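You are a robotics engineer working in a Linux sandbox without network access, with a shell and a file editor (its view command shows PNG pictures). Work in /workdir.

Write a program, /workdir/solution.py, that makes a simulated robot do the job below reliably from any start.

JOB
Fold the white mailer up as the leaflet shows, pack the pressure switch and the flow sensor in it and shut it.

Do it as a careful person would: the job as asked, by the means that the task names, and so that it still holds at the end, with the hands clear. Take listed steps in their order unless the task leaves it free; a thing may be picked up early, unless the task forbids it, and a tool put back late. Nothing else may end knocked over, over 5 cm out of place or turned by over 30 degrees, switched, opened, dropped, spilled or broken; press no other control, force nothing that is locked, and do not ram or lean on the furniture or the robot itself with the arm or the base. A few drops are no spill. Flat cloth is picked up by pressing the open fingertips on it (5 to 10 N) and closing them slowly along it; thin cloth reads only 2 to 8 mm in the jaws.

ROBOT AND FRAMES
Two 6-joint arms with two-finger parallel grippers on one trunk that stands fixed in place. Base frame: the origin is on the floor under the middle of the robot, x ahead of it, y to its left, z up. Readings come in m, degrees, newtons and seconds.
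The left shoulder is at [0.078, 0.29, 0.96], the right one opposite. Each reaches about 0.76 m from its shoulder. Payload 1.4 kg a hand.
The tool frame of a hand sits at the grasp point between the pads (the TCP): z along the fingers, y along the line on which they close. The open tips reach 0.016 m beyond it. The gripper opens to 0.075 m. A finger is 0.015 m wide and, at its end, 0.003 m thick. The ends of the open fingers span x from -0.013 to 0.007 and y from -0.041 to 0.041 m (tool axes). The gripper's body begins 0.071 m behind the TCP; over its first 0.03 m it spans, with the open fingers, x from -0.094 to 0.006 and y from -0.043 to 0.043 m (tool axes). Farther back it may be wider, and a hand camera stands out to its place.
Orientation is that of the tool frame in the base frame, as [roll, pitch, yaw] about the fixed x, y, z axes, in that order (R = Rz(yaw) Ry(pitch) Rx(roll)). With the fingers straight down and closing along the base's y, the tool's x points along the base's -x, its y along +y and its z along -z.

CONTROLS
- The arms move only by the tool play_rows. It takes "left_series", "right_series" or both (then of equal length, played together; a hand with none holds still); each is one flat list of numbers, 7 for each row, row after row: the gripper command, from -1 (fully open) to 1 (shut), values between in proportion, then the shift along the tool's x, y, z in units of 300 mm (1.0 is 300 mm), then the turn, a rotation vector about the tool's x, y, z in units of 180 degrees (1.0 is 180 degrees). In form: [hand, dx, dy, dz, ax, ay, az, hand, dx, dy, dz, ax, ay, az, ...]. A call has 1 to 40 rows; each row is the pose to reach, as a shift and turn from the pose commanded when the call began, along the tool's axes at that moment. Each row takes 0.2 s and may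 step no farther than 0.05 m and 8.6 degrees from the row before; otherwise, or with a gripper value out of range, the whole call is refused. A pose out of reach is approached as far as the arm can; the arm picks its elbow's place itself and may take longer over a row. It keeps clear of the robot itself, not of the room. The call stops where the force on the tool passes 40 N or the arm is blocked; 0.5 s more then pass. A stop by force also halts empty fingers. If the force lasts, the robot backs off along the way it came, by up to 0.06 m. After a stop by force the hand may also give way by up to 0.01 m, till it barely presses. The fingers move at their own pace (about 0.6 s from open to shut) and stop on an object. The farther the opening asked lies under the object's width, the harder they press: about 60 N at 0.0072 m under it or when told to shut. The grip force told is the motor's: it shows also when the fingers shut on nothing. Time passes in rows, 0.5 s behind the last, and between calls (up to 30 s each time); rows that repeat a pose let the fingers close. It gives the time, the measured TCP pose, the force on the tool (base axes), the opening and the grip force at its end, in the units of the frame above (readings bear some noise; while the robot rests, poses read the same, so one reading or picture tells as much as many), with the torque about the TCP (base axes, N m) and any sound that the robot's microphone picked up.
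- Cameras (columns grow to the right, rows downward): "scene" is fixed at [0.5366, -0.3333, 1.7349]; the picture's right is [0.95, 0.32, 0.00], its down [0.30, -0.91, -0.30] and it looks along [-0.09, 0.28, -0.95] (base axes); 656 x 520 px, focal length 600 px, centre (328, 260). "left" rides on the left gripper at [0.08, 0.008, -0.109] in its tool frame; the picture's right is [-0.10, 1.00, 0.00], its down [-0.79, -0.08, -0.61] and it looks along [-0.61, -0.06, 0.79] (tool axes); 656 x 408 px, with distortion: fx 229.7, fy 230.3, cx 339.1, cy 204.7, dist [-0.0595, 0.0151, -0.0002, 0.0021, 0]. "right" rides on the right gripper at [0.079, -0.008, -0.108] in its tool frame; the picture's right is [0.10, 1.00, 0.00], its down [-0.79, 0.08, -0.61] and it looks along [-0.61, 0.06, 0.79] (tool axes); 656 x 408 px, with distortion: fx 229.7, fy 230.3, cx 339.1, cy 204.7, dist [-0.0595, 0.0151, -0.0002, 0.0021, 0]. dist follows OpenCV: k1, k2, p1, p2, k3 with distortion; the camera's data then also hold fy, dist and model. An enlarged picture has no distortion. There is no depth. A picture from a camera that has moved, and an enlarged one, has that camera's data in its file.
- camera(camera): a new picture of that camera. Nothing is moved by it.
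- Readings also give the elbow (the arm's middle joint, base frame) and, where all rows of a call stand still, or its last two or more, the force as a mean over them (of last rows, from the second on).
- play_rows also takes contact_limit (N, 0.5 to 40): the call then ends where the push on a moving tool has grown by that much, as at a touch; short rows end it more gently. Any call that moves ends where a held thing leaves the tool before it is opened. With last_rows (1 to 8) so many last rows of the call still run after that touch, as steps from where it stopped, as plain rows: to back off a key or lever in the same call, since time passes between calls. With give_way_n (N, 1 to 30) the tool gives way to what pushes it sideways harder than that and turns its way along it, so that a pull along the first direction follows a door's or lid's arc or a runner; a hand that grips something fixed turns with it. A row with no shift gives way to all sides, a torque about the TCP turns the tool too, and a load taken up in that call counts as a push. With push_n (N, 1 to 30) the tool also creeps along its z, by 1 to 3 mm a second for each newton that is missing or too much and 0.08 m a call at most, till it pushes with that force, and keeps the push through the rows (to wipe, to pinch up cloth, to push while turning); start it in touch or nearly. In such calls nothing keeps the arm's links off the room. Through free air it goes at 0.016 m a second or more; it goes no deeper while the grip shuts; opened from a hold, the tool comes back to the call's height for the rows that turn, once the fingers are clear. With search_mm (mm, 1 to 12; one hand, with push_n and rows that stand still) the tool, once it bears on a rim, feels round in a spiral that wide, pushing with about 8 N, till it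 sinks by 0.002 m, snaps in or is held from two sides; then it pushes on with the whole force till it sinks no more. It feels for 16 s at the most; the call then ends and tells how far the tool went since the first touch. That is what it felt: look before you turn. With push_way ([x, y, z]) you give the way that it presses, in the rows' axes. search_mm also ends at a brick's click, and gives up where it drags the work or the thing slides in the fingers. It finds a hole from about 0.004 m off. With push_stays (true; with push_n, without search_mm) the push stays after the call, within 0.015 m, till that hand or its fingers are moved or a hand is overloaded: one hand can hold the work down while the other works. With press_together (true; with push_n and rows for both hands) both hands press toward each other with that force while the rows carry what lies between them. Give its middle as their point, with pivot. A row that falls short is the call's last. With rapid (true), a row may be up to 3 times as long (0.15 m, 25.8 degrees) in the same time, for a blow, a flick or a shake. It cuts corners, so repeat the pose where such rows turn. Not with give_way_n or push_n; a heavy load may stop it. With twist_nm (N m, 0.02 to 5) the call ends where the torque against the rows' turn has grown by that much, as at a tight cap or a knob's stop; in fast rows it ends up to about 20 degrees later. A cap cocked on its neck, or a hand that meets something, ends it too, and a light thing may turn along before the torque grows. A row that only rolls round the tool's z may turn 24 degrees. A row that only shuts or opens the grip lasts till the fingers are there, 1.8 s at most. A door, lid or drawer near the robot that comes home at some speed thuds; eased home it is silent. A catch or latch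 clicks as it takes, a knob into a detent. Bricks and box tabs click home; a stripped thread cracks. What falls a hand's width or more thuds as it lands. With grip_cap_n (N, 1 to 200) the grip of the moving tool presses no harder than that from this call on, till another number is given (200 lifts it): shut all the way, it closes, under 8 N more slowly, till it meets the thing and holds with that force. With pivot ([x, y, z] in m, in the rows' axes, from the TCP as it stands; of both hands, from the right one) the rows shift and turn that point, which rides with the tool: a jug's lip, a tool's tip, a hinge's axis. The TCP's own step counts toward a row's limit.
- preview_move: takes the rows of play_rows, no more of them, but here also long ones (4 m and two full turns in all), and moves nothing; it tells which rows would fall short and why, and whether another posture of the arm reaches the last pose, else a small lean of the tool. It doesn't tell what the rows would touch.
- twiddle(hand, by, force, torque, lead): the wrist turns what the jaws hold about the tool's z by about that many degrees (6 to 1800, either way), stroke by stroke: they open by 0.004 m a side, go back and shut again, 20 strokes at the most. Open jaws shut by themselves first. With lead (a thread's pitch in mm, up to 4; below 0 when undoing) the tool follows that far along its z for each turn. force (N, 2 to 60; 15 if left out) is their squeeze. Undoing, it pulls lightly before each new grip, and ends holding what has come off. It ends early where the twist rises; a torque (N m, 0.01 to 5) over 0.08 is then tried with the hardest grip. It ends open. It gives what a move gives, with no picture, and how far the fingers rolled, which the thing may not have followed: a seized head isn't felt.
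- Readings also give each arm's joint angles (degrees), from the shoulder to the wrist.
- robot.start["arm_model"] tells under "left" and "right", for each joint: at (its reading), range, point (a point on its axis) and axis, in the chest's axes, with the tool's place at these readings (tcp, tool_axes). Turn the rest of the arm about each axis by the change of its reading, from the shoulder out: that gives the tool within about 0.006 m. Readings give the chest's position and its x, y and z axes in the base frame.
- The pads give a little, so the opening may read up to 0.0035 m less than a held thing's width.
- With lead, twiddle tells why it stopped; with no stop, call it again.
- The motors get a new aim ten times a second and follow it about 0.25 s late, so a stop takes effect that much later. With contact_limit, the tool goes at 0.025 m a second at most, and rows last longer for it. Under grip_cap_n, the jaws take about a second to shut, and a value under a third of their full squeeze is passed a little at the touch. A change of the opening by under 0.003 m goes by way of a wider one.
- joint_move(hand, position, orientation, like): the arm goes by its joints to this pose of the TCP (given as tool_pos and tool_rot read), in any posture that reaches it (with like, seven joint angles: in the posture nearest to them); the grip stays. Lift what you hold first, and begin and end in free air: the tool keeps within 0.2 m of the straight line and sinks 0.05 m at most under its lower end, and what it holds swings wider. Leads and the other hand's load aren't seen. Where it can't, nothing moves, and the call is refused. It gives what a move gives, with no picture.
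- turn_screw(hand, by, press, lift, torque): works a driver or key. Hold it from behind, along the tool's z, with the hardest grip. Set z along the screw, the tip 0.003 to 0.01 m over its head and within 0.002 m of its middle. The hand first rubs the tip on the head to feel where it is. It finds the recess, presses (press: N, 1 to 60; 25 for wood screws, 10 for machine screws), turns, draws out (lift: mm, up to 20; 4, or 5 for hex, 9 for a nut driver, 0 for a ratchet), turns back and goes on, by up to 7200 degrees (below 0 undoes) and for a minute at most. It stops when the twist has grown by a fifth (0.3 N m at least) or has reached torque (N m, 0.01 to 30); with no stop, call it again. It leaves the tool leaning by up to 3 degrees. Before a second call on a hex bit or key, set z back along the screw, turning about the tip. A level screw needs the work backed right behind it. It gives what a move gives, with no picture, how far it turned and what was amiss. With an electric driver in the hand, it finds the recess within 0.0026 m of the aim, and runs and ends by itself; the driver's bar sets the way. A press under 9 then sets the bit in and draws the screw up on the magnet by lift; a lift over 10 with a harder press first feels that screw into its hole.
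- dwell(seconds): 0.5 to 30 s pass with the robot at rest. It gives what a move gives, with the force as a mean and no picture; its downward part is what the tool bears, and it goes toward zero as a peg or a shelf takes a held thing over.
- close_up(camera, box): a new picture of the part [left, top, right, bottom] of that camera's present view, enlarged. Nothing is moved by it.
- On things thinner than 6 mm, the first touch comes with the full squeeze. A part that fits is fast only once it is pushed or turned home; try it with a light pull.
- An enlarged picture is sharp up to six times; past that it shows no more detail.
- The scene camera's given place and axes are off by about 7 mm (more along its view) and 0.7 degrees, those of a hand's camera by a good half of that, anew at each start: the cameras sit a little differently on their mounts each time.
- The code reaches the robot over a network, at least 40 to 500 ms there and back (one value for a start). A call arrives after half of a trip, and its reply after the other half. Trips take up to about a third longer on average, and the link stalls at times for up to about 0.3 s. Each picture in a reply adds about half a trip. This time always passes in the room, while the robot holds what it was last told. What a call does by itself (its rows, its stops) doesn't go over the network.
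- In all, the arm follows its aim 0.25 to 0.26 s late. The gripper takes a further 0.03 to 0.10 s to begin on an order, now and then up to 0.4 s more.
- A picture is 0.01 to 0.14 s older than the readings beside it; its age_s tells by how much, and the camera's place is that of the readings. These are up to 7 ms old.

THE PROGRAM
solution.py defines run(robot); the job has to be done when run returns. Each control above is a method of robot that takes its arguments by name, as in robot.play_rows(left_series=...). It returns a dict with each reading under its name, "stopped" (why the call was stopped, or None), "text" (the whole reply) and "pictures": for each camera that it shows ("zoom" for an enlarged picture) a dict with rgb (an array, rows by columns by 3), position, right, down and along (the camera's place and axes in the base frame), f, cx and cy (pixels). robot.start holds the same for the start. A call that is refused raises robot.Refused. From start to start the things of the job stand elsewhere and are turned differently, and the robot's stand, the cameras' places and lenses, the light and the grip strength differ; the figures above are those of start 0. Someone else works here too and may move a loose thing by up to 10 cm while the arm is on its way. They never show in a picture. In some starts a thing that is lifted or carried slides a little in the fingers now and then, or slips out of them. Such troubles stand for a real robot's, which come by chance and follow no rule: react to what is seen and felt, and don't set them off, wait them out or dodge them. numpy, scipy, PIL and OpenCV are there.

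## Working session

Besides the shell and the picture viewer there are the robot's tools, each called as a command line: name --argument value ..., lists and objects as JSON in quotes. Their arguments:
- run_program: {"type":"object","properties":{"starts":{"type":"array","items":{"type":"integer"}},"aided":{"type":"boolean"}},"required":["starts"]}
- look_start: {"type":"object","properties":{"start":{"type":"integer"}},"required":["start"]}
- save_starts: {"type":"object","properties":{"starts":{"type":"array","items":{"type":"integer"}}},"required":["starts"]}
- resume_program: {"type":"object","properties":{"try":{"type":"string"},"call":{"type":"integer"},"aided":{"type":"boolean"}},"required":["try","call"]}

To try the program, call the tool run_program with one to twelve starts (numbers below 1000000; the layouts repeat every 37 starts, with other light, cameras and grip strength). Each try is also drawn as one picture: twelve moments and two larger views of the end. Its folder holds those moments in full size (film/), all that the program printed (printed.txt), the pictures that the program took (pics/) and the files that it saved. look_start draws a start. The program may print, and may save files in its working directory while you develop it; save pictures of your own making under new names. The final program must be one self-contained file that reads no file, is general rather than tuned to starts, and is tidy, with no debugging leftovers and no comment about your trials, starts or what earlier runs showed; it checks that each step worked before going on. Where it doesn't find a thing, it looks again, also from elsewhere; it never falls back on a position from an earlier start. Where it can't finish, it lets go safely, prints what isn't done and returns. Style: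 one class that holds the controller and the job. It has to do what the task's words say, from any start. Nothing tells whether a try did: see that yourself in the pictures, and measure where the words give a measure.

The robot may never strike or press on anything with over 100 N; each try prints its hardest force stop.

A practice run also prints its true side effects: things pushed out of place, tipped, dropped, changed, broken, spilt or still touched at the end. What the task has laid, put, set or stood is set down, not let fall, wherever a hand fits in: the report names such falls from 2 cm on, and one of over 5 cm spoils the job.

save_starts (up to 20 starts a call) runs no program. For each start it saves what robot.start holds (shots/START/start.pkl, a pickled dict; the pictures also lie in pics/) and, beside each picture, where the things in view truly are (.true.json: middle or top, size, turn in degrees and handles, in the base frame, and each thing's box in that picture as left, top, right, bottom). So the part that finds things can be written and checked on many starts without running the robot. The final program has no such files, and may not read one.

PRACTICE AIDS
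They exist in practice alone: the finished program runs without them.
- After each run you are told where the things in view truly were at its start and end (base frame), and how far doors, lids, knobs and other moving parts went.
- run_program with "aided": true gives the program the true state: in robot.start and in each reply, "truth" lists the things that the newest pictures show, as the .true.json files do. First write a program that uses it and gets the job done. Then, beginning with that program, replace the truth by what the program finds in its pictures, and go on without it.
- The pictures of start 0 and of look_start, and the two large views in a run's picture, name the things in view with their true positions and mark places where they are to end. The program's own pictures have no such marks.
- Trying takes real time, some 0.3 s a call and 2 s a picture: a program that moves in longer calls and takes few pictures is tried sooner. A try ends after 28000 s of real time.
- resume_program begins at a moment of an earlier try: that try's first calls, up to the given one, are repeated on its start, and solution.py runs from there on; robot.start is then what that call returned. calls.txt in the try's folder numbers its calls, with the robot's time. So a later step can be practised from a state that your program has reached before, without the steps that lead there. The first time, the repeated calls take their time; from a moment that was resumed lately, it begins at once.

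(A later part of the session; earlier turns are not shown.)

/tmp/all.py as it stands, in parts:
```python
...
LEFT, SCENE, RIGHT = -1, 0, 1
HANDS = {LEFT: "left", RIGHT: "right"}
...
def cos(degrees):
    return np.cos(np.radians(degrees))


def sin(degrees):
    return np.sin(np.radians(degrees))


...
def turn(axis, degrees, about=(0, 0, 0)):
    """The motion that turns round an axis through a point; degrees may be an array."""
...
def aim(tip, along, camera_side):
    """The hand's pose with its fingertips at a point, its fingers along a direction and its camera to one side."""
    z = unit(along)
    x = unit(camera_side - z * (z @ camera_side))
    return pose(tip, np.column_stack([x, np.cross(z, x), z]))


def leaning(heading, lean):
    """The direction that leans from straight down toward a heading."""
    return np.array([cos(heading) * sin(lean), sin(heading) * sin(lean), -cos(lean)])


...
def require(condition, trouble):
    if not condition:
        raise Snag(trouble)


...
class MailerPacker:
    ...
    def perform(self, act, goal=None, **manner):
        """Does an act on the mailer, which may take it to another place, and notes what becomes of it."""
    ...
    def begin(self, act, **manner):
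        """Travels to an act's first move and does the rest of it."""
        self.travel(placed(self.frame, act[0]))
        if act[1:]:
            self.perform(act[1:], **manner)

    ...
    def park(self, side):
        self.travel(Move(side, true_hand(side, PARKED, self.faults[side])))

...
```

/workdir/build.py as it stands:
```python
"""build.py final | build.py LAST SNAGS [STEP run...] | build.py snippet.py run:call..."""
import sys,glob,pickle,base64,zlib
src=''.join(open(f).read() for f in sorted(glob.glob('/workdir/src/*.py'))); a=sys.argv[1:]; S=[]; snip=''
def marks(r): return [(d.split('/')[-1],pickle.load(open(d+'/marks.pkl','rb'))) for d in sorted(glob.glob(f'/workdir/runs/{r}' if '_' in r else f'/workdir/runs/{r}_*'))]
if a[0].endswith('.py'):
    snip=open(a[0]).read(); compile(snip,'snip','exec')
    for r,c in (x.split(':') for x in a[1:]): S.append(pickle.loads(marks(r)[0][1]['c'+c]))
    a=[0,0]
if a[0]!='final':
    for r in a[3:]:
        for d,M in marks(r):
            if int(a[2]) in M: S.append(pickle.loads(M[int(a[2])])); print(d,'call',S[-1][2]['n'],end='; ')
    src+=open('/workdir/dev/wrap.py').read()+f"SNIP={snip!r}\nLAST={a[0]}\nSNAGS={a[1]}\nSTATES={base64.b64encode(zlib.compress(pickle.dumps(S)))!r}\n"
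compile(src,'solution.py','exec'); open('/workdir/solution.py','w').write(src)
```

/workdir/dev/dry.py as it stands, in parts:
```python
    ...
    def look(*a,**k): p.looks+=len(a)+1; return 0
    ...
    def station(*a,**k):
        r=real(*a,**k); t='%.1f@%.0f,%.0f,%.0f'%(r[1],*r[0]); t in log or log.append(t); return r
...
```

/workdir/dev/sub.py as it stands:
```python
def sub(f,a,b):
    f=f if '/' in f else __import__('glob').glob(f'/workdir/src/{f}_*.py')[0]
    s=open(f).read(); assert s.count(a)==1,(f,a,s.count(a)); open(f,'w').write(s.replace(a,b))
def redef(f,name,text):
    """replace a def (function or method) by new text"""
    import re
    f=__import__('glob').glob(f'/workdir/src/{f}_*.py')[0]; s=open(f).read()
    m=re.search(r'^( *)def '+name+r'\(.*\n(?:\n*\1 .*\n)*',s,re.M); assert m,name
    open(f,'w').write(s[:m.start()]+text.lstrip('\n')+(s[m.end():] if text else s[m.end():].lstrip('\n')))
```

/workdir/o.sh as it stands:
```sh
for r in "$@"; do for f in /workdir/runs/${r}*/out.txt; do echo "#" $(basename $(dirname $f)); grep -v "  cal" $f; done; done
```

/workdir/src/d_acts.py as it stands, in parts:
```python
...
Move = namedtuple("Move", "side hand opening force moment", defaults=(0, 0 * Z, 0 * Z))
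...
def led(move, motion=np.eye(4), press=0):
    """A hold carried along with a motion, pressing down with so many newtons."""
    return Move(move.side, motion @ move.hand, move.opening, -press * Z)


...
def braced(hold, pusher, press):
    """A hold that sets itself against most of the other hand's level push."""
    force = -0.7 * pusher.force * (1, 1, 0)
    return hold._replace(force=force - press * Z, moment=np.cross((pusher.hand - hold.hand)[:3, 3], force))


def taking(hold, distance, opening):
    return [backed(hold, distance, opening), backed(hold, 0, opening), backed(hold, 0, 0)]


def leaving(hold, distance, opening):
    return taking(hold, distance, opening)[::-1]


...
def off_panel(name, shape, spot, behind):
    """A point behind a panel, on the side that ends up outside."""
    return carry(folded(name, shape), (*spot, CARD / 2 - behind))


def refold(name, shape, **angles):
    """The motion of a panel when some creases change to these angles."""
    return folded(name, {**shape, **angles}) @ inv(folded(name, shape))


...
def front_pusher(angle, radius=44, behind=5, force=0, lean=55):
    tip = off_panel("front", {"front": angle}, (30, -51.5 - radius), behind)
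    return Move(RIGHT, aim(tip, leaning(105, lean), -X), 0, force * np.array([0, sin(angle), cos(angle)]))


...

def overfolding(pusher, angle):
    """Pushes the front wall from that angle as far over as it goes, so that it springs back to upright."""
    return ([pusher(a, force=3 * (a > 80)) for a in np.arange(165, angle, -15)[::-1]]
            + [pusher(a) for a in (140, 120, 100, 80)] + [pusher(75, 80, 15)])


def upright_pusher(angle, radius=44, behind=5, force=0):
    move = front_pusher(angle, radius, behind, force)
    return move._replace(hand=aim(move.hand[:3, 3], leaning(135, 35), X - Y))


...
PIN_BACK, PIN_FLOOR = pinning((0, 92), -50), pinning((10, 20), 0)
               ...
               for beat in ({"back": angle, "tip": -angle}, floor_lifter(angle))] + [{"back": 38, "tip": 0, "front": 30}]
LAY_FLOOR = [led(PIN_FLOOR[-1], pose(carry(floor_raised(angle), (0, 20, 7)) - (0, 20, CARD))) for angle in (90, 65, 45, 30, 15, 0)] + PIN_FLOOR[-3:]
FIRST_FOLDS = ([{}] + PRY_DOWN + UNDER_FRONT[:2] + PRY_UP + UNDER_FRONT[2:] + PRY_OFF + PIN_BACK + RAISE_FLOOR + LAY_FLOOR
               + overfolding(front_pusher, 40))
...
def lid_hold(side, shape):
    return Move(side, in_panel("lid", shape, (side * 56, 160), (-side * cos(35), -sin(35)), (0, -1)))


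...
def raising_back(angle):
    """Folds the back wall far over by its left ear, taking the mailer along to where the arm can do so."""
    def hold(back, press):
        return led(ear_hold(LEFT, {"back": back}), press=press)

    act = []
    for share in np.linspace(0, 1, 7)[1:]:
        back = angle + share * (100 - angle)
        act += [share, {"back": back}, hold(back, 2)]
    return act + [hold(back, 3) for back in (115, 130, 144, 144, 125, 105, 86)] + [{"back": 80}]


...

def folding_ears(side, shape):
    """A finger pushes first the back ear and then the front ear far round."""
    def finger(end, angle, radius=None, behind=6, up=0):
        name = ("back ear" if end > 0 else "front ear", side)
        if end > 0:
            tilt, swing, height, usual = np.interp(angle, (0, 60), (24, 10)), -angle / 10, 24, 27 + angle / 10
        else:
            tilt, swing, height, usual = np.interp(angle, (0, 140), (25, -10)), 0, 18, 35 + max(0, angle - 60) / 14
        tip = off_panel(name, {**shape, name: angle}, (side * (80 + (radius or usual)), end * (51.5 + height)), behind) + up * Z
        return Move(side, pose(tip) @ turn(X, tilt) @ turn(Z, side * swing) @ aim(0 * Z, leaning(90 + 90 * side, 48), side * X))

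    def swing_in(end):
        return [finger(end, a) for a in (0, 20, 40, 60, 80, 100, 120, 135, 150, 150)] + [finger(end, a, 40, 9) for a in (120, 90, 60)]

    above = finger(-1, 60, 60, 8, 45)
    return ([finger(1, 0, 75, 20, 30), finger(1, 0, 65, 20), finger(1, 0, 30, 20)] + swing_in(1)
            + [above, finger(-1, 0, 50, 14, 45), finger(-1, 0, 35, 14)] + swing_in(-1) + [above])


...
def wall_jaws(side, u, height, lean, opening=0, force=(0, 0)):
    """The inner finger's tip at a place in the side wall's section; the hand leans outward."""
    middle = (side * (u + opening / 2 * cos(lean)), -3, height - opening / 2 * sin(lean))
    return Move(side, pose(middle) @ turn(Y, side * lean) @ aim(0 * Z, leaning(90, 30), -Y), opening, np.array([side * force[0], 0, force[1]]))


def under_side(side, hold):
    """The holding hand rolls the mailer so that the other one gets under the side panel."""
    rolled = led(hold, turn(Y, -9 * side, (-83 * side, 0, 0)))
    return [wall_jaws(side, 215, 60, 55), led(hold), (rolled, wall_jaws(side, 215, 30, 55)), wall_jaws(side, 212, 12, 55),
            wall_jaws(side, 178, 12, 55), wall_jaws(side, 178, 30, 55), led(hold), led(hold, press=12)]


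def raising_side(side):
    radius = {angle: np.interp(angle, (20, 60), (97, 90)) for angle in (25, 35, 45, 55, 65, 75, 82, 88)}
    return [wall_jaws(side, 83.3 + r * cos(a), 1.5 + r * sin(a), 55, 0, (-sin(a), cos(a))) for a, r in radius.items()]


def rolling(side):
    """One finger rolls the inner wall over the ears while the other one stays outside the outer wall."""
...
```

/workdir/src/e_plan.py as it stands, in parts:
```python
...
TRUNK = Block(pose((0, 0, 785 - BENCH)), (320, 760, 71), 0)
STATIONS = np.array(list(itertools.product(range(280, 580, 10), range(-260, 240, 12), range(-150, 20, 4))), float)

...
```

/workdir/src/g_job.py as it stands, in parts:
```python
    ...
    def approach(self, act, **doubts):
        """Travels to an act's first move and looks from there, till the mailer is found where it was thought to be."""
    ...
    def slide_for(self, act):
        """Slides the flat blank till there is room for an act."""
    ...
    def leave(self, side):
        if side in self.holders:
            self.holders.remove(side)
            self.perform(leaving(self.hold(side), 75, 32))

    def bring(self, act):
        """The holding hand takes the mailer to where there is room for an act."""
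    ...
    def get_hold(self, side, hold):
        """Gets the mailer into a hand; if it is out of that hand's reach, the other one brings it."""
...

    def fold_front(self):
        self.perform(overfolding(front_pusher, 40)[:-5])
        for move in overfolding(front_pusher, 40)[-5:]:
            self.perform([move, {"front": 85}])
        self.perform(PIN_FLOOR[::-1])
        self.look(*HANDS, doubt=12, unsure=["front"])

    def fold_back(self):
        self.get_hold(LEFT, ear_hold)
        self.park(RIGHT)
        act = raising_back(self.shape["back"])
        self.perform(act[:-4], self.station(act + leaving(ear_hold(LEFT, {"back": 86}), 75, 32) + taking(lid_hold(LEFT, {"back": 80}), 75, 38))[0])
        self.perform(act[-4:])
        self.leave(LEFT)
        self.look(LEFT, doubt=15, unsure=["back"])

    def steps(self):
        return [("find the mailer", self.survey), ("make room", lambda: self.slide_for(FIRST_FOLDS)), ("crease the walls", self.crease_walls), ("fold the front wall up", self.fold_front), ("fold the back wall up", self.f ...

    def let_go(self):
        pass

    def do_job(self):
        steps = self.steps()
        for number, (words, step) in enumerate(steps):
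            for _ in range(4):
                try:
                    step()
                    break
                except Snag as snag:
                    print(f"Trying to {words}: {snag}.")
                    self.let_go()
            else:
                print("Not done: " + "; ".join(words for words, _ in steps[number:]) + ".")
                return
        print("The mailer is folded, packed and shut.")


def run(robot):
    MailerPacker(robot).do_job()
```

```bash
cd /workdir && f=$(grep -l " quick:" runs/*/out.txt | tail -1); echo $f; sed 's/ c\[.*|/ |/' $f | grep "back=" | tr '\n' ';'; echo; f=$(grep -l "carry" runs/*/out.txt | xargs grep -l "over:.*front=1" | tail -1); echo $f; grep "front=" $f | cut -c1-150; grep -h "fold:.*front=\|back:.*front=\|dwell.*front=\|open:.*front=" runs/0[12]*/out.txt | sed 's/ c\[.*|/ |/' | tail -12 | tr '\n' ';'
```

```text
runs/040_start14/out.txt
86 back: L | back=77;87 pinch: L | back=84 bear_l=-0 wing_l=0;88 quick: L | back=136;89 back: L | back=78;90 pinch: L | back=84;91 long: L | back=137;93 back: L | back=80 bear_l=-1 bear_r=-1;94 pinch: L | back=84;96 cycle: L | back=136 front=68 outer_r=-1;97 back: L | back=80 bear_l=0 outer_r=0;98 pinch: L | back=84;99 deep: L | back=137 wing_l=2 left hand out of reach, approached as far as the arm can:row 10 (row 10: the arm would meet the robot's body; short by 0.003 m and 4.0 degrees);
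runs/043_start14/out.txt
95 over: R c[22 -45 45] t[21.9 -40.3 48.1] F[-1. 2.2 -3.2] o0 box[0 0 4] -86 2 | back=88 front=108
96 over: R c[22 -24 36] t[22.6 -23.7 36.2] F[-0.4 1.6 -2.6] o0 box[1 1 2] -86 1 | back=86 front=132
97 over: R c[22 -18 31] t[23.1 -19.9 31.4] F[-1.8 2.8 -6.5] o0 box[1 1 2] -86 0 | front=138 wing_l=0
98 over: R c[22 -14 25] t[23.5 -17.8 27.7] F[-5.9 7.6 -16.4] o0 box[0 1 1] -85 0 | fear_l=-9 fear_r=-9 front=142
99 over: R c[22 -10 18] t[22. -13.9 24.4] F[-8.8 10.6 -24.2] o0 box[-2 4 1] -85 0 | back=88 fear_l=-16 fear_r=-16 front=146
101 back: R c[22 -84 65] t[22.2 -84.1 65. ] F[0.3 -0.4 0.5] o0 box[-2 4 2] -85 0 | fear_l=-5 fear_r=-5 front=85
```

```bash
cd /workdir && for f in $(grep -l "roll45\|roll75" runs/*/out.txt); do echo "# $f"; grep " tilt:\| set:\| up:\| roll\| lean\| close\| rock\| press" $f | sed 's/ [LR] c\[.*|/ /' | tr '\n' ';' | sed 's/[0-9]* \([a-z0-9-]*\):  */\1 /g' | cut -c1-1100; echo; done
```

```text
# runs/042_start14/out.txt
tilt outer_l=3 top_l=3;set inner_r=7 outer_l=1 outer_r=14 top_l=1 top_r=8;up outer_r=29 top_r=9;up back=70 bear_r=71 fear_r=82 outer_r=51 top_r=8;up back=68 bear_r=81 fear_r=86 inner_r=6 outer_r=72;up bear_r=88 fear_r=89 outer_r=86 top_r=6;roll45 bear_r=95 fear_r=111 inner_r=13 outer_r=92 top_r=27;roll75 bear_r=98 fear_r=90 inner_r=14 outer_r=90 top_r=64;roll105 bear_r=100 inner_r=36 top_r=66;roll135 bear_r=88 inner_r=78 outer_r=87 top_r=56;roll150 inner_r=99 outer_r=88 top_r=51;roll165 inner_r=109 top_r=46;roll180 bear_r=89 inner_r=116 outer_r=90;

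# runs/044_start14/out.txt
tilt lid=3 outer_l=3 top_l=6;set back=93 inner_r=13 outer_r=3 top_r=16;up back=97 bear_r=-0 lid=4 top_r=41;up back=89 inner_r=11 outer_l=2 top_r=82;up back=83 inner_r=-0 outer_r=1 top_r=40;up ;roll45 ;roll75 back=82 lid=6 wing_r=93;roll105 fear_r=74 wing_r=107;roll135 fear_r=73 front=76 lid=6 wing_r=144;roll150 back=81 lid=8 wing_r=152;roll165 lid=8 wing_r=162;roll180 back=80 wing_r=148;

# runs/046_start14/out.txt
lean back=78 lid=3;lean back=89 lid=2;tilt back=86 outer_l=3 top_l=6;set back=90 inner_r=13 lid=6 outer_l=2 outer_r=3 top_r=16 wing_l=-1;up back=92 lid=7 top_r=44;up back=80 inner_r=-0 outer_r=1 top_r=37;up ;up front=85;roll45 ;roll75 ;roll105 ;roll135 ;roll150 ;roll165 ;roll180 ;

# runs/047_start14/out.txt
lean back=86;tilt outer_l=3 top_l=5;set back=87 inner_r=7 outer_l=1 outer_r=14 top_r=8;up back=84 bear_r=73 inner_r=8 outer_r=28 top_r=10;up back=84 bear_r=81 fear_r=75 inner_r=7 lid=5 outer_r=51 top_r=8;up bear_r=86 fear_r=83 inner_r=6 outer_r=73 top_r=7;up bear_r=89 fear_r=88 front=74 outer_r=86;roll45 bear_r=118 fear_r=100 inner_r=12 outer_r=93 top_r=25;roll75 bear_r=98 fear_r=97 inner_r=14 outer_r=91 top_r=56;roll105 bear_r=90 inner_r=37 top_r=67;roll135 fear_r=96 inner_r=76 top_r=61;roll150 fear_r=89 inner_r=94 outer_r=88 top_r=58;roll165 inner_r=107 top_r=54;roll180 inner_r=117 outer_r=90;

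# runs/048_start14/out.txt
lean back=91;tilt back=90 outer_l=3 top_l=5;set inner_r=8 outer_l=1 outer_r=13 top_r=9;up back=86 bear_r=74 inner_r=11 lid=8 outer_r=26 top_r=13;up bear_r=83 inner_r=6 outer_r=51 top_r=8;up bear_r=87 outer_r=72;up bear_r=89 inner_r=5 outer_r=86 top_r=7;roll45 bear_r=90 inner_r=13 outer_r=90 top_r=32;roll75 inner_r=12 top_r=66;roll105 inner_r=13 top_r=87;roll135 inner_r=41 top_r=90;roll150 front=84 inner_r=56 outer_r=89 top_r=92;roll165 inner_r=70 top_r=92;roll180 inner_r=80 top_r=85;

# runs/051_start14/out.txt
tilt ;set inner_l=7 outer_l=12 top_l=8;up bear_l=82 outer_l=50;up bear_l=89 inner_l=5 outer_l=86 top_l=6;roll45 bear_l=90 inner_l=13 outer_l=90 top_l=35;roll105 inner_l=11 top_l=92;roll150 inner_l=53 top_l=96;close fear_l=89 inner_l=81 outer_l=89 top_l=85;rock0 inner_l=86 outer_l=90 top_l=80;rock-6 bear_l=94 fear_l=95 inner_l=88 top_l=78;rock-10 inner_l=90 top_l=77 left hand out of reach, approached as far as the arm can:row 1 (row1 the arm would meet the other arm; short by 0.002 m and 4.0 degrees);
```

```bash
cd /workdir && python3 - <<'E'
exec(open('dev/sub.py').read())
redef('d','upright_pusher','')
redef('d','overfolding','''
def overfolding(angle):
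    """Pushes the front wall from that angle as far over as it goes, so that it springs back nearly upright."""
    return ([front_pusher(a, force=3 * (a > 80)) for a in np.arange(163, angle - 10, -15)[::-1]]
            + [front_pusher(a) for a in (140, 120, 100, 80, 60)] + [front_pusher(60, 80, 15), {"front": 74}])
''')
sub('d','''LAY_FLOOR
               + overfolding(front_pusher, 40))''','''LAY_FLOOR
               + overfolding(30))''')
sub('d','''def folding_ears(''','''def steadying(side, back):
    """The hand on the lid stands the back wall at an angle and presses down along it."""
    return lid_hold(side, {"back": back})._replace(force=-8 * np.array([0, cos(back), sin(back)]) - 0.05 * (back - 70) * Y)


def folding_ears(''')
sub('d','''swing_in(-1) + [above])''','''swing_in(-1)
            + [above, {("back ear", side): 68, ("front ear", side): 68}])''')
redef('d','under_side','''
def under_side(side, hold):
    """The holding hand rolls the mailer so that the other one gets under the side panel."""
    rolled = led(hold, turn(Y, -9 * side, (-83 * side, 0, 0)))
    return [wall_jaws(side, 215, 60, 55), led(hold), (rolled, wall_jaws(side, 215, 30, 55)), wall_jaws(side, 212, 12, 55),
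            wall_jaws(side, 178, 12, 55), wall_jaws(side, 178, 30, 55), led(hold), hold]
''')
redef('d','raising_side','''
def raising_side(side, angles=(25, 35, 45, 55, 65, 75, 82, 88)):
    radii = np.interp(angles, (20, 60), (97, 90))
    return [wall_jaws(side, 83.3 + r * cos(a), 1.5 + r * sin(a), 55, 0, (-sin(a), cos(a))) for a, r in zip(angles, radii)]


def creasing_side(side, hold):
    """Raises a side panel and lets it spring back halfway, where it keeps the ears in."""
    return (under_side(side, hold) + raising_side(side) + raising_side(side, (100, 112, 112, 90, 70, 50))
            + [wall_jaws(side, 190, 100, 55), {("outer", side): 52, ("top", side): 5, ("inner", side): 5}])
''')
redef('d','locking','''
def clamping(side):
    """The jaws close on the double wall, which holds the ears in it as they stand."""
    return [wall_jaws(side, 66, 31, -2, 20), wall_jaws(side, 71, 31, -2, 10), wall_jaws(side, 80, 30, 0), wall_jaws(side, 80, 30, 0, 0, (0, -8))]


def squaring_front(hold):
    """While one hand clamps the side wall, the other one pushes the front wall upright."""
    def finger(angle, radius=42, force=0):
        tip = off_panel("front", {"front": angle}, (-18 * hold.side, -51.5 - radius), 5)
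        hand = aim(tip, leaning(90 - 50 * hold.side, 38), -hold.side * X - Y)
        return Move(-hold.side, hand, 0, force * Y)

    pushes = [finger(angle, force=force) for angle, force in ((70, 1), (80, 4), (90, 7), (94, 8), (94, 8))]
    return [finger(60, 95), finger(52)] + [(push, braced(hold, push, 10)) for push in pushes] + [(finger(84), hold), finger(70, 95)]


def locking(side):
    """The jaws squeeze the double wall and rock it till its tab clicks into the floor."""
    return [wall_jaws(side, 80, 30, lean, 0, (0, -2)) for lean in (3, 3, 7, 7, 0, -4, -4, -8, -8, -10, 0)]
''')
redef('g','fold_front','''
    def fold_front(self):
        self.perform(overfolding(self.shape["front"]) + PIN_FLOOR[::-1])
        self.look(*HANDS, unsure=["front"])
        require(self.shape["front"] > 58, "the front wall does not stand")
''')
redef('g','fold_back','''
    def fold_back(self):
        self.get_hold(LEFT, ear_hold)
        self.park(RIGHT)
        act = raising_back(self.shape["back"])
        self.perform(act, self.station(act + leaving(act[-2], 75, 32) + taking(lid_hold(LEFT, act[-1]), 75, 38))[0])
        self.leave(LEFT)
        self.look(LEFT, doubt=12, unsure=["back"])
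        require(self.shape["back"] > 55, "the back wall does not stand")

    def steady(self, side, act, back):
        """Holds the mailer by its lid where there is room for the other hand's act."""
        self.get_hold(side, lid_hold)
        self.bring([steadying(side, back)] + act)
        self.perform([steadying(side, back), {"back": back, "lid": 0}])
        self.approach(act)

    def fold_ears(self, side):
        ears = [("back ear", side), ("front ear", side)]
        self.steady(-side, folding_ears(side, {**self.shape, "back": 80}), 80)
        act = folding_ears(side, self.shape)
        for part in (act[:13], act[13:29], act[29:]):
            self.perform(part)
        self.look(side, unsure=ears)
        require(all(self.shape[ear] > 45 for ear in ears), "an ear does not stay in")

    def crease_side(self, side):
        self.steady(-side, creasing_side(side, steadying(-side, 80)), 80)
        act = creasing_side(side, self.hold(-side))
        for part in (act[:8], act[8:19], act[19:]):
            self.perform(part)
        self.look(side, unsure=[("outer", side)])
        require(self.shape["outer", side] > 30, "the side wall did not come up")

    def first_side(self, side):
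        def acts(hold):
            upright = led(hold, refold("lid", {"back": 80}, back=98))._replace(force=steadying(-side, 98).force)
            return (under_side(side, hold) + raising_side(side), [upright], rolling(side), clamping(side), leaving(upright, 75, 32),
                    squaring_front(clamping(side)[-1]), locking(side))

        self.steady(-side, sum(acts(steadying(-side, 80)), []), 80)
        raising, upright, roll, clamp, _, square, lock = acts(self.hold(-side))
        for act in (raising, upright, roll):
            self.perform(act)
        self.perform(clamp + [{("outer", side): 90, ("top", side): 70, ("inner", side): 110, "back": 90}], grip=10)
        self.leave(-side)
        self.look(-side)
        self.begin(square[:-2], grip=10)
        self.perform(square[-2:], grip=10)
        for k in range(0, 11, 4):
            self.perform(lock[k:k + 4])
''')
redef('g','steps','''
    def steps(self):
        return [("find the mailer", self.survey),
                ("make room", lambda: self.slide_for(FIRST_FOLDS)),
                ("crease the walls", self.crease_walls),
                ("fold the front wall up", self.fold_front),
                ("fold the back wall up", self.fold_back),
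                ("fold the right ears in", lambda: self.fold_ears(RIGHT)),
                ("raise the right wall", lambda: self.crease_side(RIGHT)),
                ("fold the left ears in", lambda: self.fold_ears(LEFT)),
                ("roll and lock the left wall", lambda: self.first_side(LEFT)),
                ]
''')
sub('d','105, 86)] + [{"back": 80}]','105, 78)] + [{"back": 70}]')
E
time python3 dev/dry.py 8 3 28 14 17 25 4 9 24
```

```text
3 0.5@390,28,-10 s |1 |2 |3 2.4@440,52,-26 3.0@510,52,-30 |4 2.6@390,148,-58 |5 |6 3.5@390,136,-82 3.1@380,-32,-106 |7 1.7@430,-32,-98 |8 t=218 n=68 pics=39 cpu=24
28 0.5@370,76,-10 s lack13:__init__/__init__/slide_for s s |1 |2 |3 2.3@330,232,-26 1.0@540,136,-30 |4 2.4@310,220,-54 |5 |6 2.9@310,208,-74 2.5@350,-32,-110 |7 1.5@420,-20,-94 |8 t=245 n=74 pics=51 cpu=32
14 0.5@390,-8,-30 s |1 |2 |3 2.3@400,4,-34 2.1@450,-68,-82 |4 |5 |6 2.6@430,-56,-94 |7 |8 t=196 n=62 pics=39 cpu=17
17 -0.4@350,100,-26 s lack11:__init__/__init__/slide_for s lack11:__init__/__init__/slide_for s lack7:__init__/__init__/slide_for s |1 |2 |3 -0.4@370,232,-18 1.3@560,88,-50 |4 -0.4@320,232,-54 |5 1.1@300,184,-70 |6 1.6@320,-8,-110 |7 1.3@380,184,-82 |8 t=257 n=78 pics=57 cpu=39
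25 -0.5@360,88,-26 s lack7:__init__/__init__/slide_for s s |1 |2 |3 -0.1@320,232,-22 0.2@570,124,-42 |4 1.2@320,232,-54 |5 1.8@310,196,-70 |6 2.4@360,-8,-106 |7 1.1@390,100,-82 |8 t=246 n=75 pics=51 cpu=35
4 -0.1@350,148,-26 s |1 |2 |3 1.4@330,232,-26 1.5@560,160,-30 |4 -0.1@310,232,-54 |5 2.1@330,184,-74 |6 1.7@400,64,-94 |7 1.7@400,112,-86 |8 t=219 n=68 pics=39 cpu=24
9 0.5@370,148,-22 s s s |1 |2 |3 2.3@380,208,-30 2.8@540,148,-22 |4 1.3@340,232,-58 |5 2.3@340,184,-74 |6 2.1@390,52,-98 |7 1.7@410,124,-90 |8 t=237 n=74 pics=51 cpu=35
24 0.5@400,-56,-42 s s |1 |2 |3 2.8@470,-92,-58 |4 3.1@440,-44,-86 |5 |6 2.6@430,-56,-94 |7 |8 t=199 n=62 pics=43 cpu=16
real	1m56.713s
user	3m8.688s
sys	0m35.840s
```

```bash
cd /workdir && sed -i 's/range(280, 580, 10), range(-260, 240, 12)/range(270, 600, 10), range(-200, 310, 12)/' src/e_plan.py && cat > x.py <<'E'
p.fold_ears(RIGHT); p.crease_side(RIGHT); p.fold_ears(LEFT); p.first_side(LEFT)
E
python3 build.py x.py 067:107 068:118
```

```text
(no output)
```

resume_program --try "067_start3" --call 107 --aided true

```text
start 3: the program ran to its end; ended at 267 s after 15 calls; force stops 0; side effects: mailer lid is still touched; mailer left dust is still touched; picture: runs/069_start3/film.png
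truly, at the start (base frame, m): white mailer middle [0.473, -0.019, 0.741], turned 45.0 degrees; pressure switch middle [0.598, -0.169, 0.754], turned 173.0 degrees; white mailer inside top [0.47, -0.017, 0.743], turned 45.0 degrees; flow sensor middle [0.579, -0.257, 0.754], turned 163.0 degrees; mailer leaflet middle [0.592, 0.355, 0.873], turned -39.0 degrees; white mailer right lid wing middle [0.426, 0.156, 0.741], turned to 0.0 degrees (shut 90.0, open 0.0); white mailer tuck flap middle [0.31, 0.142, 0.741], turned to -0.0 degrees (shut 90.0, open 0.0); white mailer lid middle [0.362, 0.091, 0.741], turned to -0.0 degrees (shut 90.0, open 0.0); white mailer right back ear middle [0.49, 0.108, 0.741], turned to 0.0 degrees (shut 90.0, open 0.0)
truly, at the end (base frame, m): white mailer middle [0.385, 0.135, 0.742], turned -58.0 degrees; pressure switch middle [0.598, -0.169, 0.754], turned 173.0 degrees; white mailer inside top [0.388, 0.137, 0.743], turned -58.0 degrees; flow sensor middle [0.579, -0.257, 0.754], turned 163.0 degrees; white mailer left lid wing middle [0.4, 0.252, 0.844], turned to 0.3 degrees (shut 90.0, open 0.0); white mailer lid middle [0.449, 0.174, 0.844], turned to 2.2 degrees (shut 90.0, open 0.0); white mailer right front ear middle [0.389, 0.016, 0.767], turned to -0.7 degrees (shut 90.0, open 0.0); white mailer right back ear middle [0.461, 0.082, 0.772], turned to 76.9 degrees (shut 90.0, open 0.0); white mailer right outer wall middle [0.444, 0.04, 0.742], turned to -0.2 degrees (shut 90.0, open 0.0); white mailer right wall top middle [0.46, 0.014, 0.742], turned to 1.1 degrees (shut 90.0, open 0.0); white mailer tuck flap middle [0.461, 0.182, 0.916], turned to 0.4 degrees (shut 90.0, open 0.0); white mailer left back ear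 middle [0.38, 0.252, 0.767], turned to -0.0 degrees (shut 90.0, open 0.0); white mailer right inner wall middle [0.476, -0.011, 0.742], turned to 0.1 degrees (shut 90.0, open 0.0); white mailer right lid wing middle [0.497, 0.096, 0.844], turned to 0.3 degrees (shut 90.0, open 0.0); white mailer back wall middle [0.434, 0.165, 0.768], turned to 76.0 degrees (shut 90.0, open 0.0); white mailer left outer wall middle [0.326, 0.229, 0.742], turned to 0.6 degrees (shut 90.0, open 0.0)
truly, parts that move: white mailer right lid wing turns from 90 (shut) to 0 (open) degrees: 0 at the start, 0 to 0.3 on the way, 0.3 at the end; white mailer tuck flap turns from 90 (shut) to 0 (open) degrees: -0 at the start, -0 to 0.4 on the way, 0.4 at the end; white mailer lid turns from 90 (shut) to 0 (open) degrees: -0 at the start, -0.2 to 2.7 on the way, 2.2 at the end; white mailer right back ear turns from 90 (shut) to 0 (open) degrees: 0 at the start, -1.2 to 149.3 on the way, 76.9 at the end; white mailer right wall top turns from 90 (shut) to 0 (open) degrees: -0.1 at the start, -0.1 to 1.1 on the way, 1.1 at the end; white mailer right inner wall turns from 90 (shut) to 0 (open) degrees: 0.1 at the start, 0.1 to 0.1 on the way, 0.1 at the end; white mailer right outer wall turns from 90 (shut) to 0 (open) degrees: -0 at the start, -0.5 to 1.2 on the way, -0.2 at the end; white mailer right front ear turns from 90 (shut) to 0 (open) degrees: 0.2 at the start, -13.6 to 0.4 on the way, -0.7 at the end
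```

```bash
cd /workdir && sh o.sh 069
```

```text
# 069_start3
110 approach: box(-2, 0, 0, 0) LOOK 0.92/695 feL~0(-5) feR~0(-5)
111 take: L(-56 92 102)-1-1-0 o1.9 F2 box(-1, -1, 0, 0)
   station 390,136,-58 2.6 from 524,46,-27
113 bring: L(-56 92 102)-1+1-0 o1.9 F3 box(1, -1, 1, 0)
114 steady: L(-56 70 108)-3-5-3 o1.9 F6 box(-2, -12, 0, 0) back=75 lid=3
117 approach: box(2, -3, 1, 0) LOOK 0.89/638 feL~0(-5) feR~0(-5)
118 fold_ears: R(47 32 31)+2-2+1 o0.0 F3 box(1, -3, 1, 0) beR=149
119 fold_ears: R(47 -33 27)+1-1-1 o0.0 F6 box(1, -2, 1, 0) beR=77 feR=-1
120 fold_ears: R(117 -12 79)-1-1-3 o0.0 F1
122 fold_ears: box(-1, -2, 0, 0) LOOK 0.89/622 feL~0(-5)
122 <module>: L(-55 79 108)-3-6-3 o1.9 F7 R(115 -12 79)-1-1-3 o0.0 F1 SNAG an ear does not stay in
== end t=266 cpu=4
```

```bash
cd /workdir && python3 - <<'E'
exec(open('dev/sub.py').read())
sub('d','[above, finger(-1, 0, 50, 14, 45), finger(-1, 0, 35, 14)]','[finger(-1, 35, 70, 0, 15), finger(-1, 0, 66, 16, 5), finger(-1, 0, 35, 14)]')
sub('g','self.perform([steadying(side, back), {','self.perform([steadying(side, self.shape["back"]), steadying(side, back), {')
E
cat > x.py <<'E'
p.fold_ears(RIGHT); p.crease_side(RIGHT); p.fold_ears(LEFT); p.first_side(LEFT)
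E
python3 build.py x.py 069:113
```

```text
(no output)
```

resume_program --try "069_start3" --call 113 --aided true

```text
start 3: the program ran to its end; ended at 384 s after 55 calls; force stops 0; side effects: mailer left side is still touched; mailer left inner is still touched; picture: runs/070_start3/film.png
truly, at the start (base frame, m): white mailer middle [0.473, -0.019, 0.741], turned 45.0 degrees; pressure switch middle [0.598, -0.169, 0.754], turned 173.0 degrees; white mailer inside top [0.47, -0.017, 0.743], turned 45.0 degrees; flow sensor middle [0.579, -0.257, 0.754], turned 163.0 degrees; mailer leaflet middle [0.592, 0.355, 0.873], turned -39.0 degrees; white mailer right lid wing middle [0.426, 0.156, 0.741], turned to 0.0 degrees (shut 90.0, open 0.0); white mailer tuck flap middle [0.31, 0.142, 0.741], turned to -0.0 degrees (shut 90.0, open 0.0); white mailer lid middle [0.362, 0.091, 0.741], turned to -0.0 degrees (shut 90.0, open 0.0); white mailer right back ear middle [0.49, 0.108, 0.741], turned to 0.0 degrees (shut 90.0, open 0.0)
truly, at the end (base frame, m): white mailer middle [0.441, -0.074, 0.744], turned -104.0 degrees; pressure switch middle [0.598, -0.169, 0.754], turned 173.0 degrees; white mailer inside top [0.445, -0.075, 0.745], turned -104.0 degrees; flow sensor middle [0.579, -0.257, 0.754], turned 163.0 degrees; white mailer left wall top middle [0.461, 0.005, 0.799], turned to 45.9 degrees (shut 90.0, open 0.0); white mailer left inner wall middle [0.459, -0.003, 0.775], turned to 122.4 degrees (shut 90.0, open 0.0); white mailer left outer wall middle [0.461, 0.007, 0.769], turned to 90.4 degrees (shut 90.0, open 0.0); white mailer left back ear middle [0.495, -0.005, 0.772], turned to 90.0 degrees (shut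 90.0, open 0.0); white mailer left front ear middle [0.421, 0.014, 0.774], turned to 89.8 degrees (shut 90.0, open 0.0); white mailer front wall middle [0.381, -0.058, 0.769], turned to 67.2 degrees (shut 90.0, open 0.0); white mailer left lid wing middle [0.529, 0.001, 0.845], turned to -1.4 degrees (shut 90.0, open 0.0); white mailer back wall middle [0.497, -0.088, 0.771], turned to 77.4 degrees (shut 90.0, open 0.0); white mailer lid middle [0.506, -0.088, 0.847], turned to 8.6 degrees (shut 90.0, open 0.0); white mailer right front ear middle [0.379, -0.147, 0.778], turned to 72.3 degrees (shut 90.0, open 0.0); white mailer right outer wall middle [0.415, -0.174, 0.765], turned to 41.9 degrees (shut 90.0, open 0.0); white mailer right wall top middle [0.41, -0.196, 0.786], turned to 12.6 degrees (shut 90.0, open 0.0)
truly, parts that move: white mailer right lid wing turns from 90 (shut) to 0 (open) degrees: 0 at the start, -2.8 to 0.4 on the way, -0.2 at the end; white mailer tuck flap turns from 90 (shut) to 0 (open) degrees: -0 at the start, -1 to 0.6 on the way, 0.6 at the end; white mailer lid turns from 90 (shut) to 0 (open) degrees: -0 at the start, -0 to 23.5 on the way, 8.6 at the end; white mailer right back ear turns from 90 (shut) to 0 (open) degrees: 0 at the start, -1.2 to 148 on the way, 76.2 at the end; white mailer left lid wing turns from 90 (shut) to 0 (open) degrees: 0.3 at the start, -2.5 to 0.3 on the way, -1.4 at the end; white mailer left back ear turns from 90 (shut) to 0 (open) degrees: -0 at the start, -0 to 151.8 on the way, 90 at the end; white mailer left inner wall turns from 90 (shut) to 0 (open) degrees: 0.1 at the start, 0.1 to 122.4 on the way, 122.4 at the end; white mailer left wall top turns from 90 (shut) to 0 (open) degrees: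 0.9 at the start, 0.8 to 56.5 on the way, 45.9 at the end
```

```bash
cd /workdir && sh o.sh 070
```

```text
# 070_start3
114 steady: L(-56 70 108)-3-7-3 o1.9 F8 box(-1, -16, 0, 0) back=74 lid=4
117 approach: box(2, -3, 0, 0) LOOK 0.89/638 feL~0(-5) feR~0(-5)
118 fold_ears: R(47 33 32)+2-2+0 o0.0 F4 box(1, -4, 0, 0) beR=148
119 fold_ears: R(47 -33 27)+3+1-1 o0.0 F4 beR=76 feR=141
120 fold_ears: R(117 -12 79)+1-1-4 o0.0 F1 feR=72
122 fold_ears: box(0, -3, 0, 0) LOOK 0.90/627 feL~0(-5)
123 steady: L(-56 70 108)-2-2-2 o1.9 F10 back=78 lid=1
126 approach: box(-1, -3, 0, 0) LOOK 0.92/698 feL~0(-5)
127 crease_side: L(-56 71 108)-3-3-2 o1.9 F5 R(178 -3 30)+0-1-2 o0.0 F2 box(-2, -7, 0, 4) outR=13 topR=7 inR=6
128 crease_side: R(50 -3 85)+2+1-1 o0.0 F4 box(-2, -7, 0, 0) beR=120 front=67 outR=96 topR=32 inR=12 feR=104
129 crease_side: R(190 -3 100)+0+1-1 o0.0 F2 beR=76 outR=47 topR=13 inR=1 feR=72
131 crease_side: box(-1, -1, 0, 0) LOOK 0.89/750 feL~0(-5) topR~5(13) inR~5(1)
   station 380,124,-82 3.4 from 372,127,-58
133 bring: L(-55 76 108)-1-1-0 o1.9 F4 box(0, 4, 1, 0)
136 approach: box(0, -2, 1, 0) LOOK 0.88/797 feL~0(-5) topR~5(13) inR~5(1)
137 take: R(56 73 108)-0-0+2 o2.2 F3 box(0, -1, 1, 0)
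138 leave: L(-117 78 151)+1-0+2 o32.2 F4 box(0, -1, 0, 0)
   station 380,-44,-106 3.2 from 385,124,-82
140 bring: R(56 73 108)-3-2+2 o1.9 F2 box(-5, -7, 0, 0) back=75
141 steady: R(56 70 108)-1-4-0 o1.9 F7 box(-3, -8, 0, 0)
144 approach: box(-3, 1, 0, 0) LOOK 0.78/595 feL~0(-5) topR~5(13) inR~5(1)
145 fold_ears: L(-47 32 31)-2-2-1 o0.0 F3 box(-1, -3, 1, 0) beL=152
146 fold_ears: L(-47 -35 28)-2+1-0 o0.0 F1 feL=142 beL=78
147 fold_ears: L(-117 -14 82)-0-2-2 o0.0 F2 feL=74
149 fold_ears: box(1, -1, 1, 0) LOOK 0.86/734 topR~5(13) inR~5(1)
   station 430,-56,-98 1.6 from 369,-39,-105
151 bring: R(59 82 108)-1-0+2 o1.9 F4 box(-1, 5, -1, 0) lid=4 outR=43
152 steady: R(56 70 108)-0-1-0 o1.9 F12 box(-2, -3, 0, 0) back=77 lid=2
155 approach: box(0, -2, 1, 0) LOOK 0.85/646 beR~71(76) outR~47(43) topR~5(13) inR~5(1)
156 first_side: L(-86 -3 91)-1-2-3 o0.0 F3 R(58 72 108)-1-2-1 o1.9 F8 box(0, -3, 1, 0) feL=89 beL=89 outL=88 topL=6 inL=5
157 first_side: R(58 38 109)-0+2+0 o2.2 F11 box(1, -6, 1, 0) lid=13 wingL=-2 beR=80
158 first_side: L(-73 -3 29)+1+21+17 o26.4 F26 box(5, 2, -5, 2) back=79 lid=23 beR=76 wingR=-2 topL=56 inL=90
159 first_side: L(-80 -3 30)+9+22+15 o18.7 F26 box(4, 5, -6, 1) back=77 topL=49 inL=105
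160 leave: R(119 33 152)+1-0+0 o31.7 F2 box(7, 4, -6, 0) lid=9 wingR=-0 topL=46
162 first_side: box(-1, -1, 1, 0) LOOK 0.90/766 feL~74(89) beL~79(89) topL~62(46) topR~5(13) inR~5(1)
164 first_side: L(-80 -3 30)+3+11+7 o20.4 F17 R(18 -54 44)+14-1-6 o0.0 F10 box(-1, 19, 10, 0) topL=44 inL=110
165 first_side: L(-80 -3 30)+3+15+10 o20.6 F15 R(18 -89 89)-1-0-1 o0.0 F1
166 first_side: L(-80 -3 30)+1+18+12 o14.4 F11 box(1, 9, 3, 3) inL=117
167 first_side: L(-80 -3 30)+15+16+11 o13.2 F12 box(13, 8, 3, 0) topL=47 inL=119
168 first_side: L(-80 -3 30)+10+17+11 o11.5 F10 box(12, 6, 2, 1) outL=90 inL=122
== end t=384 cpu=13
```

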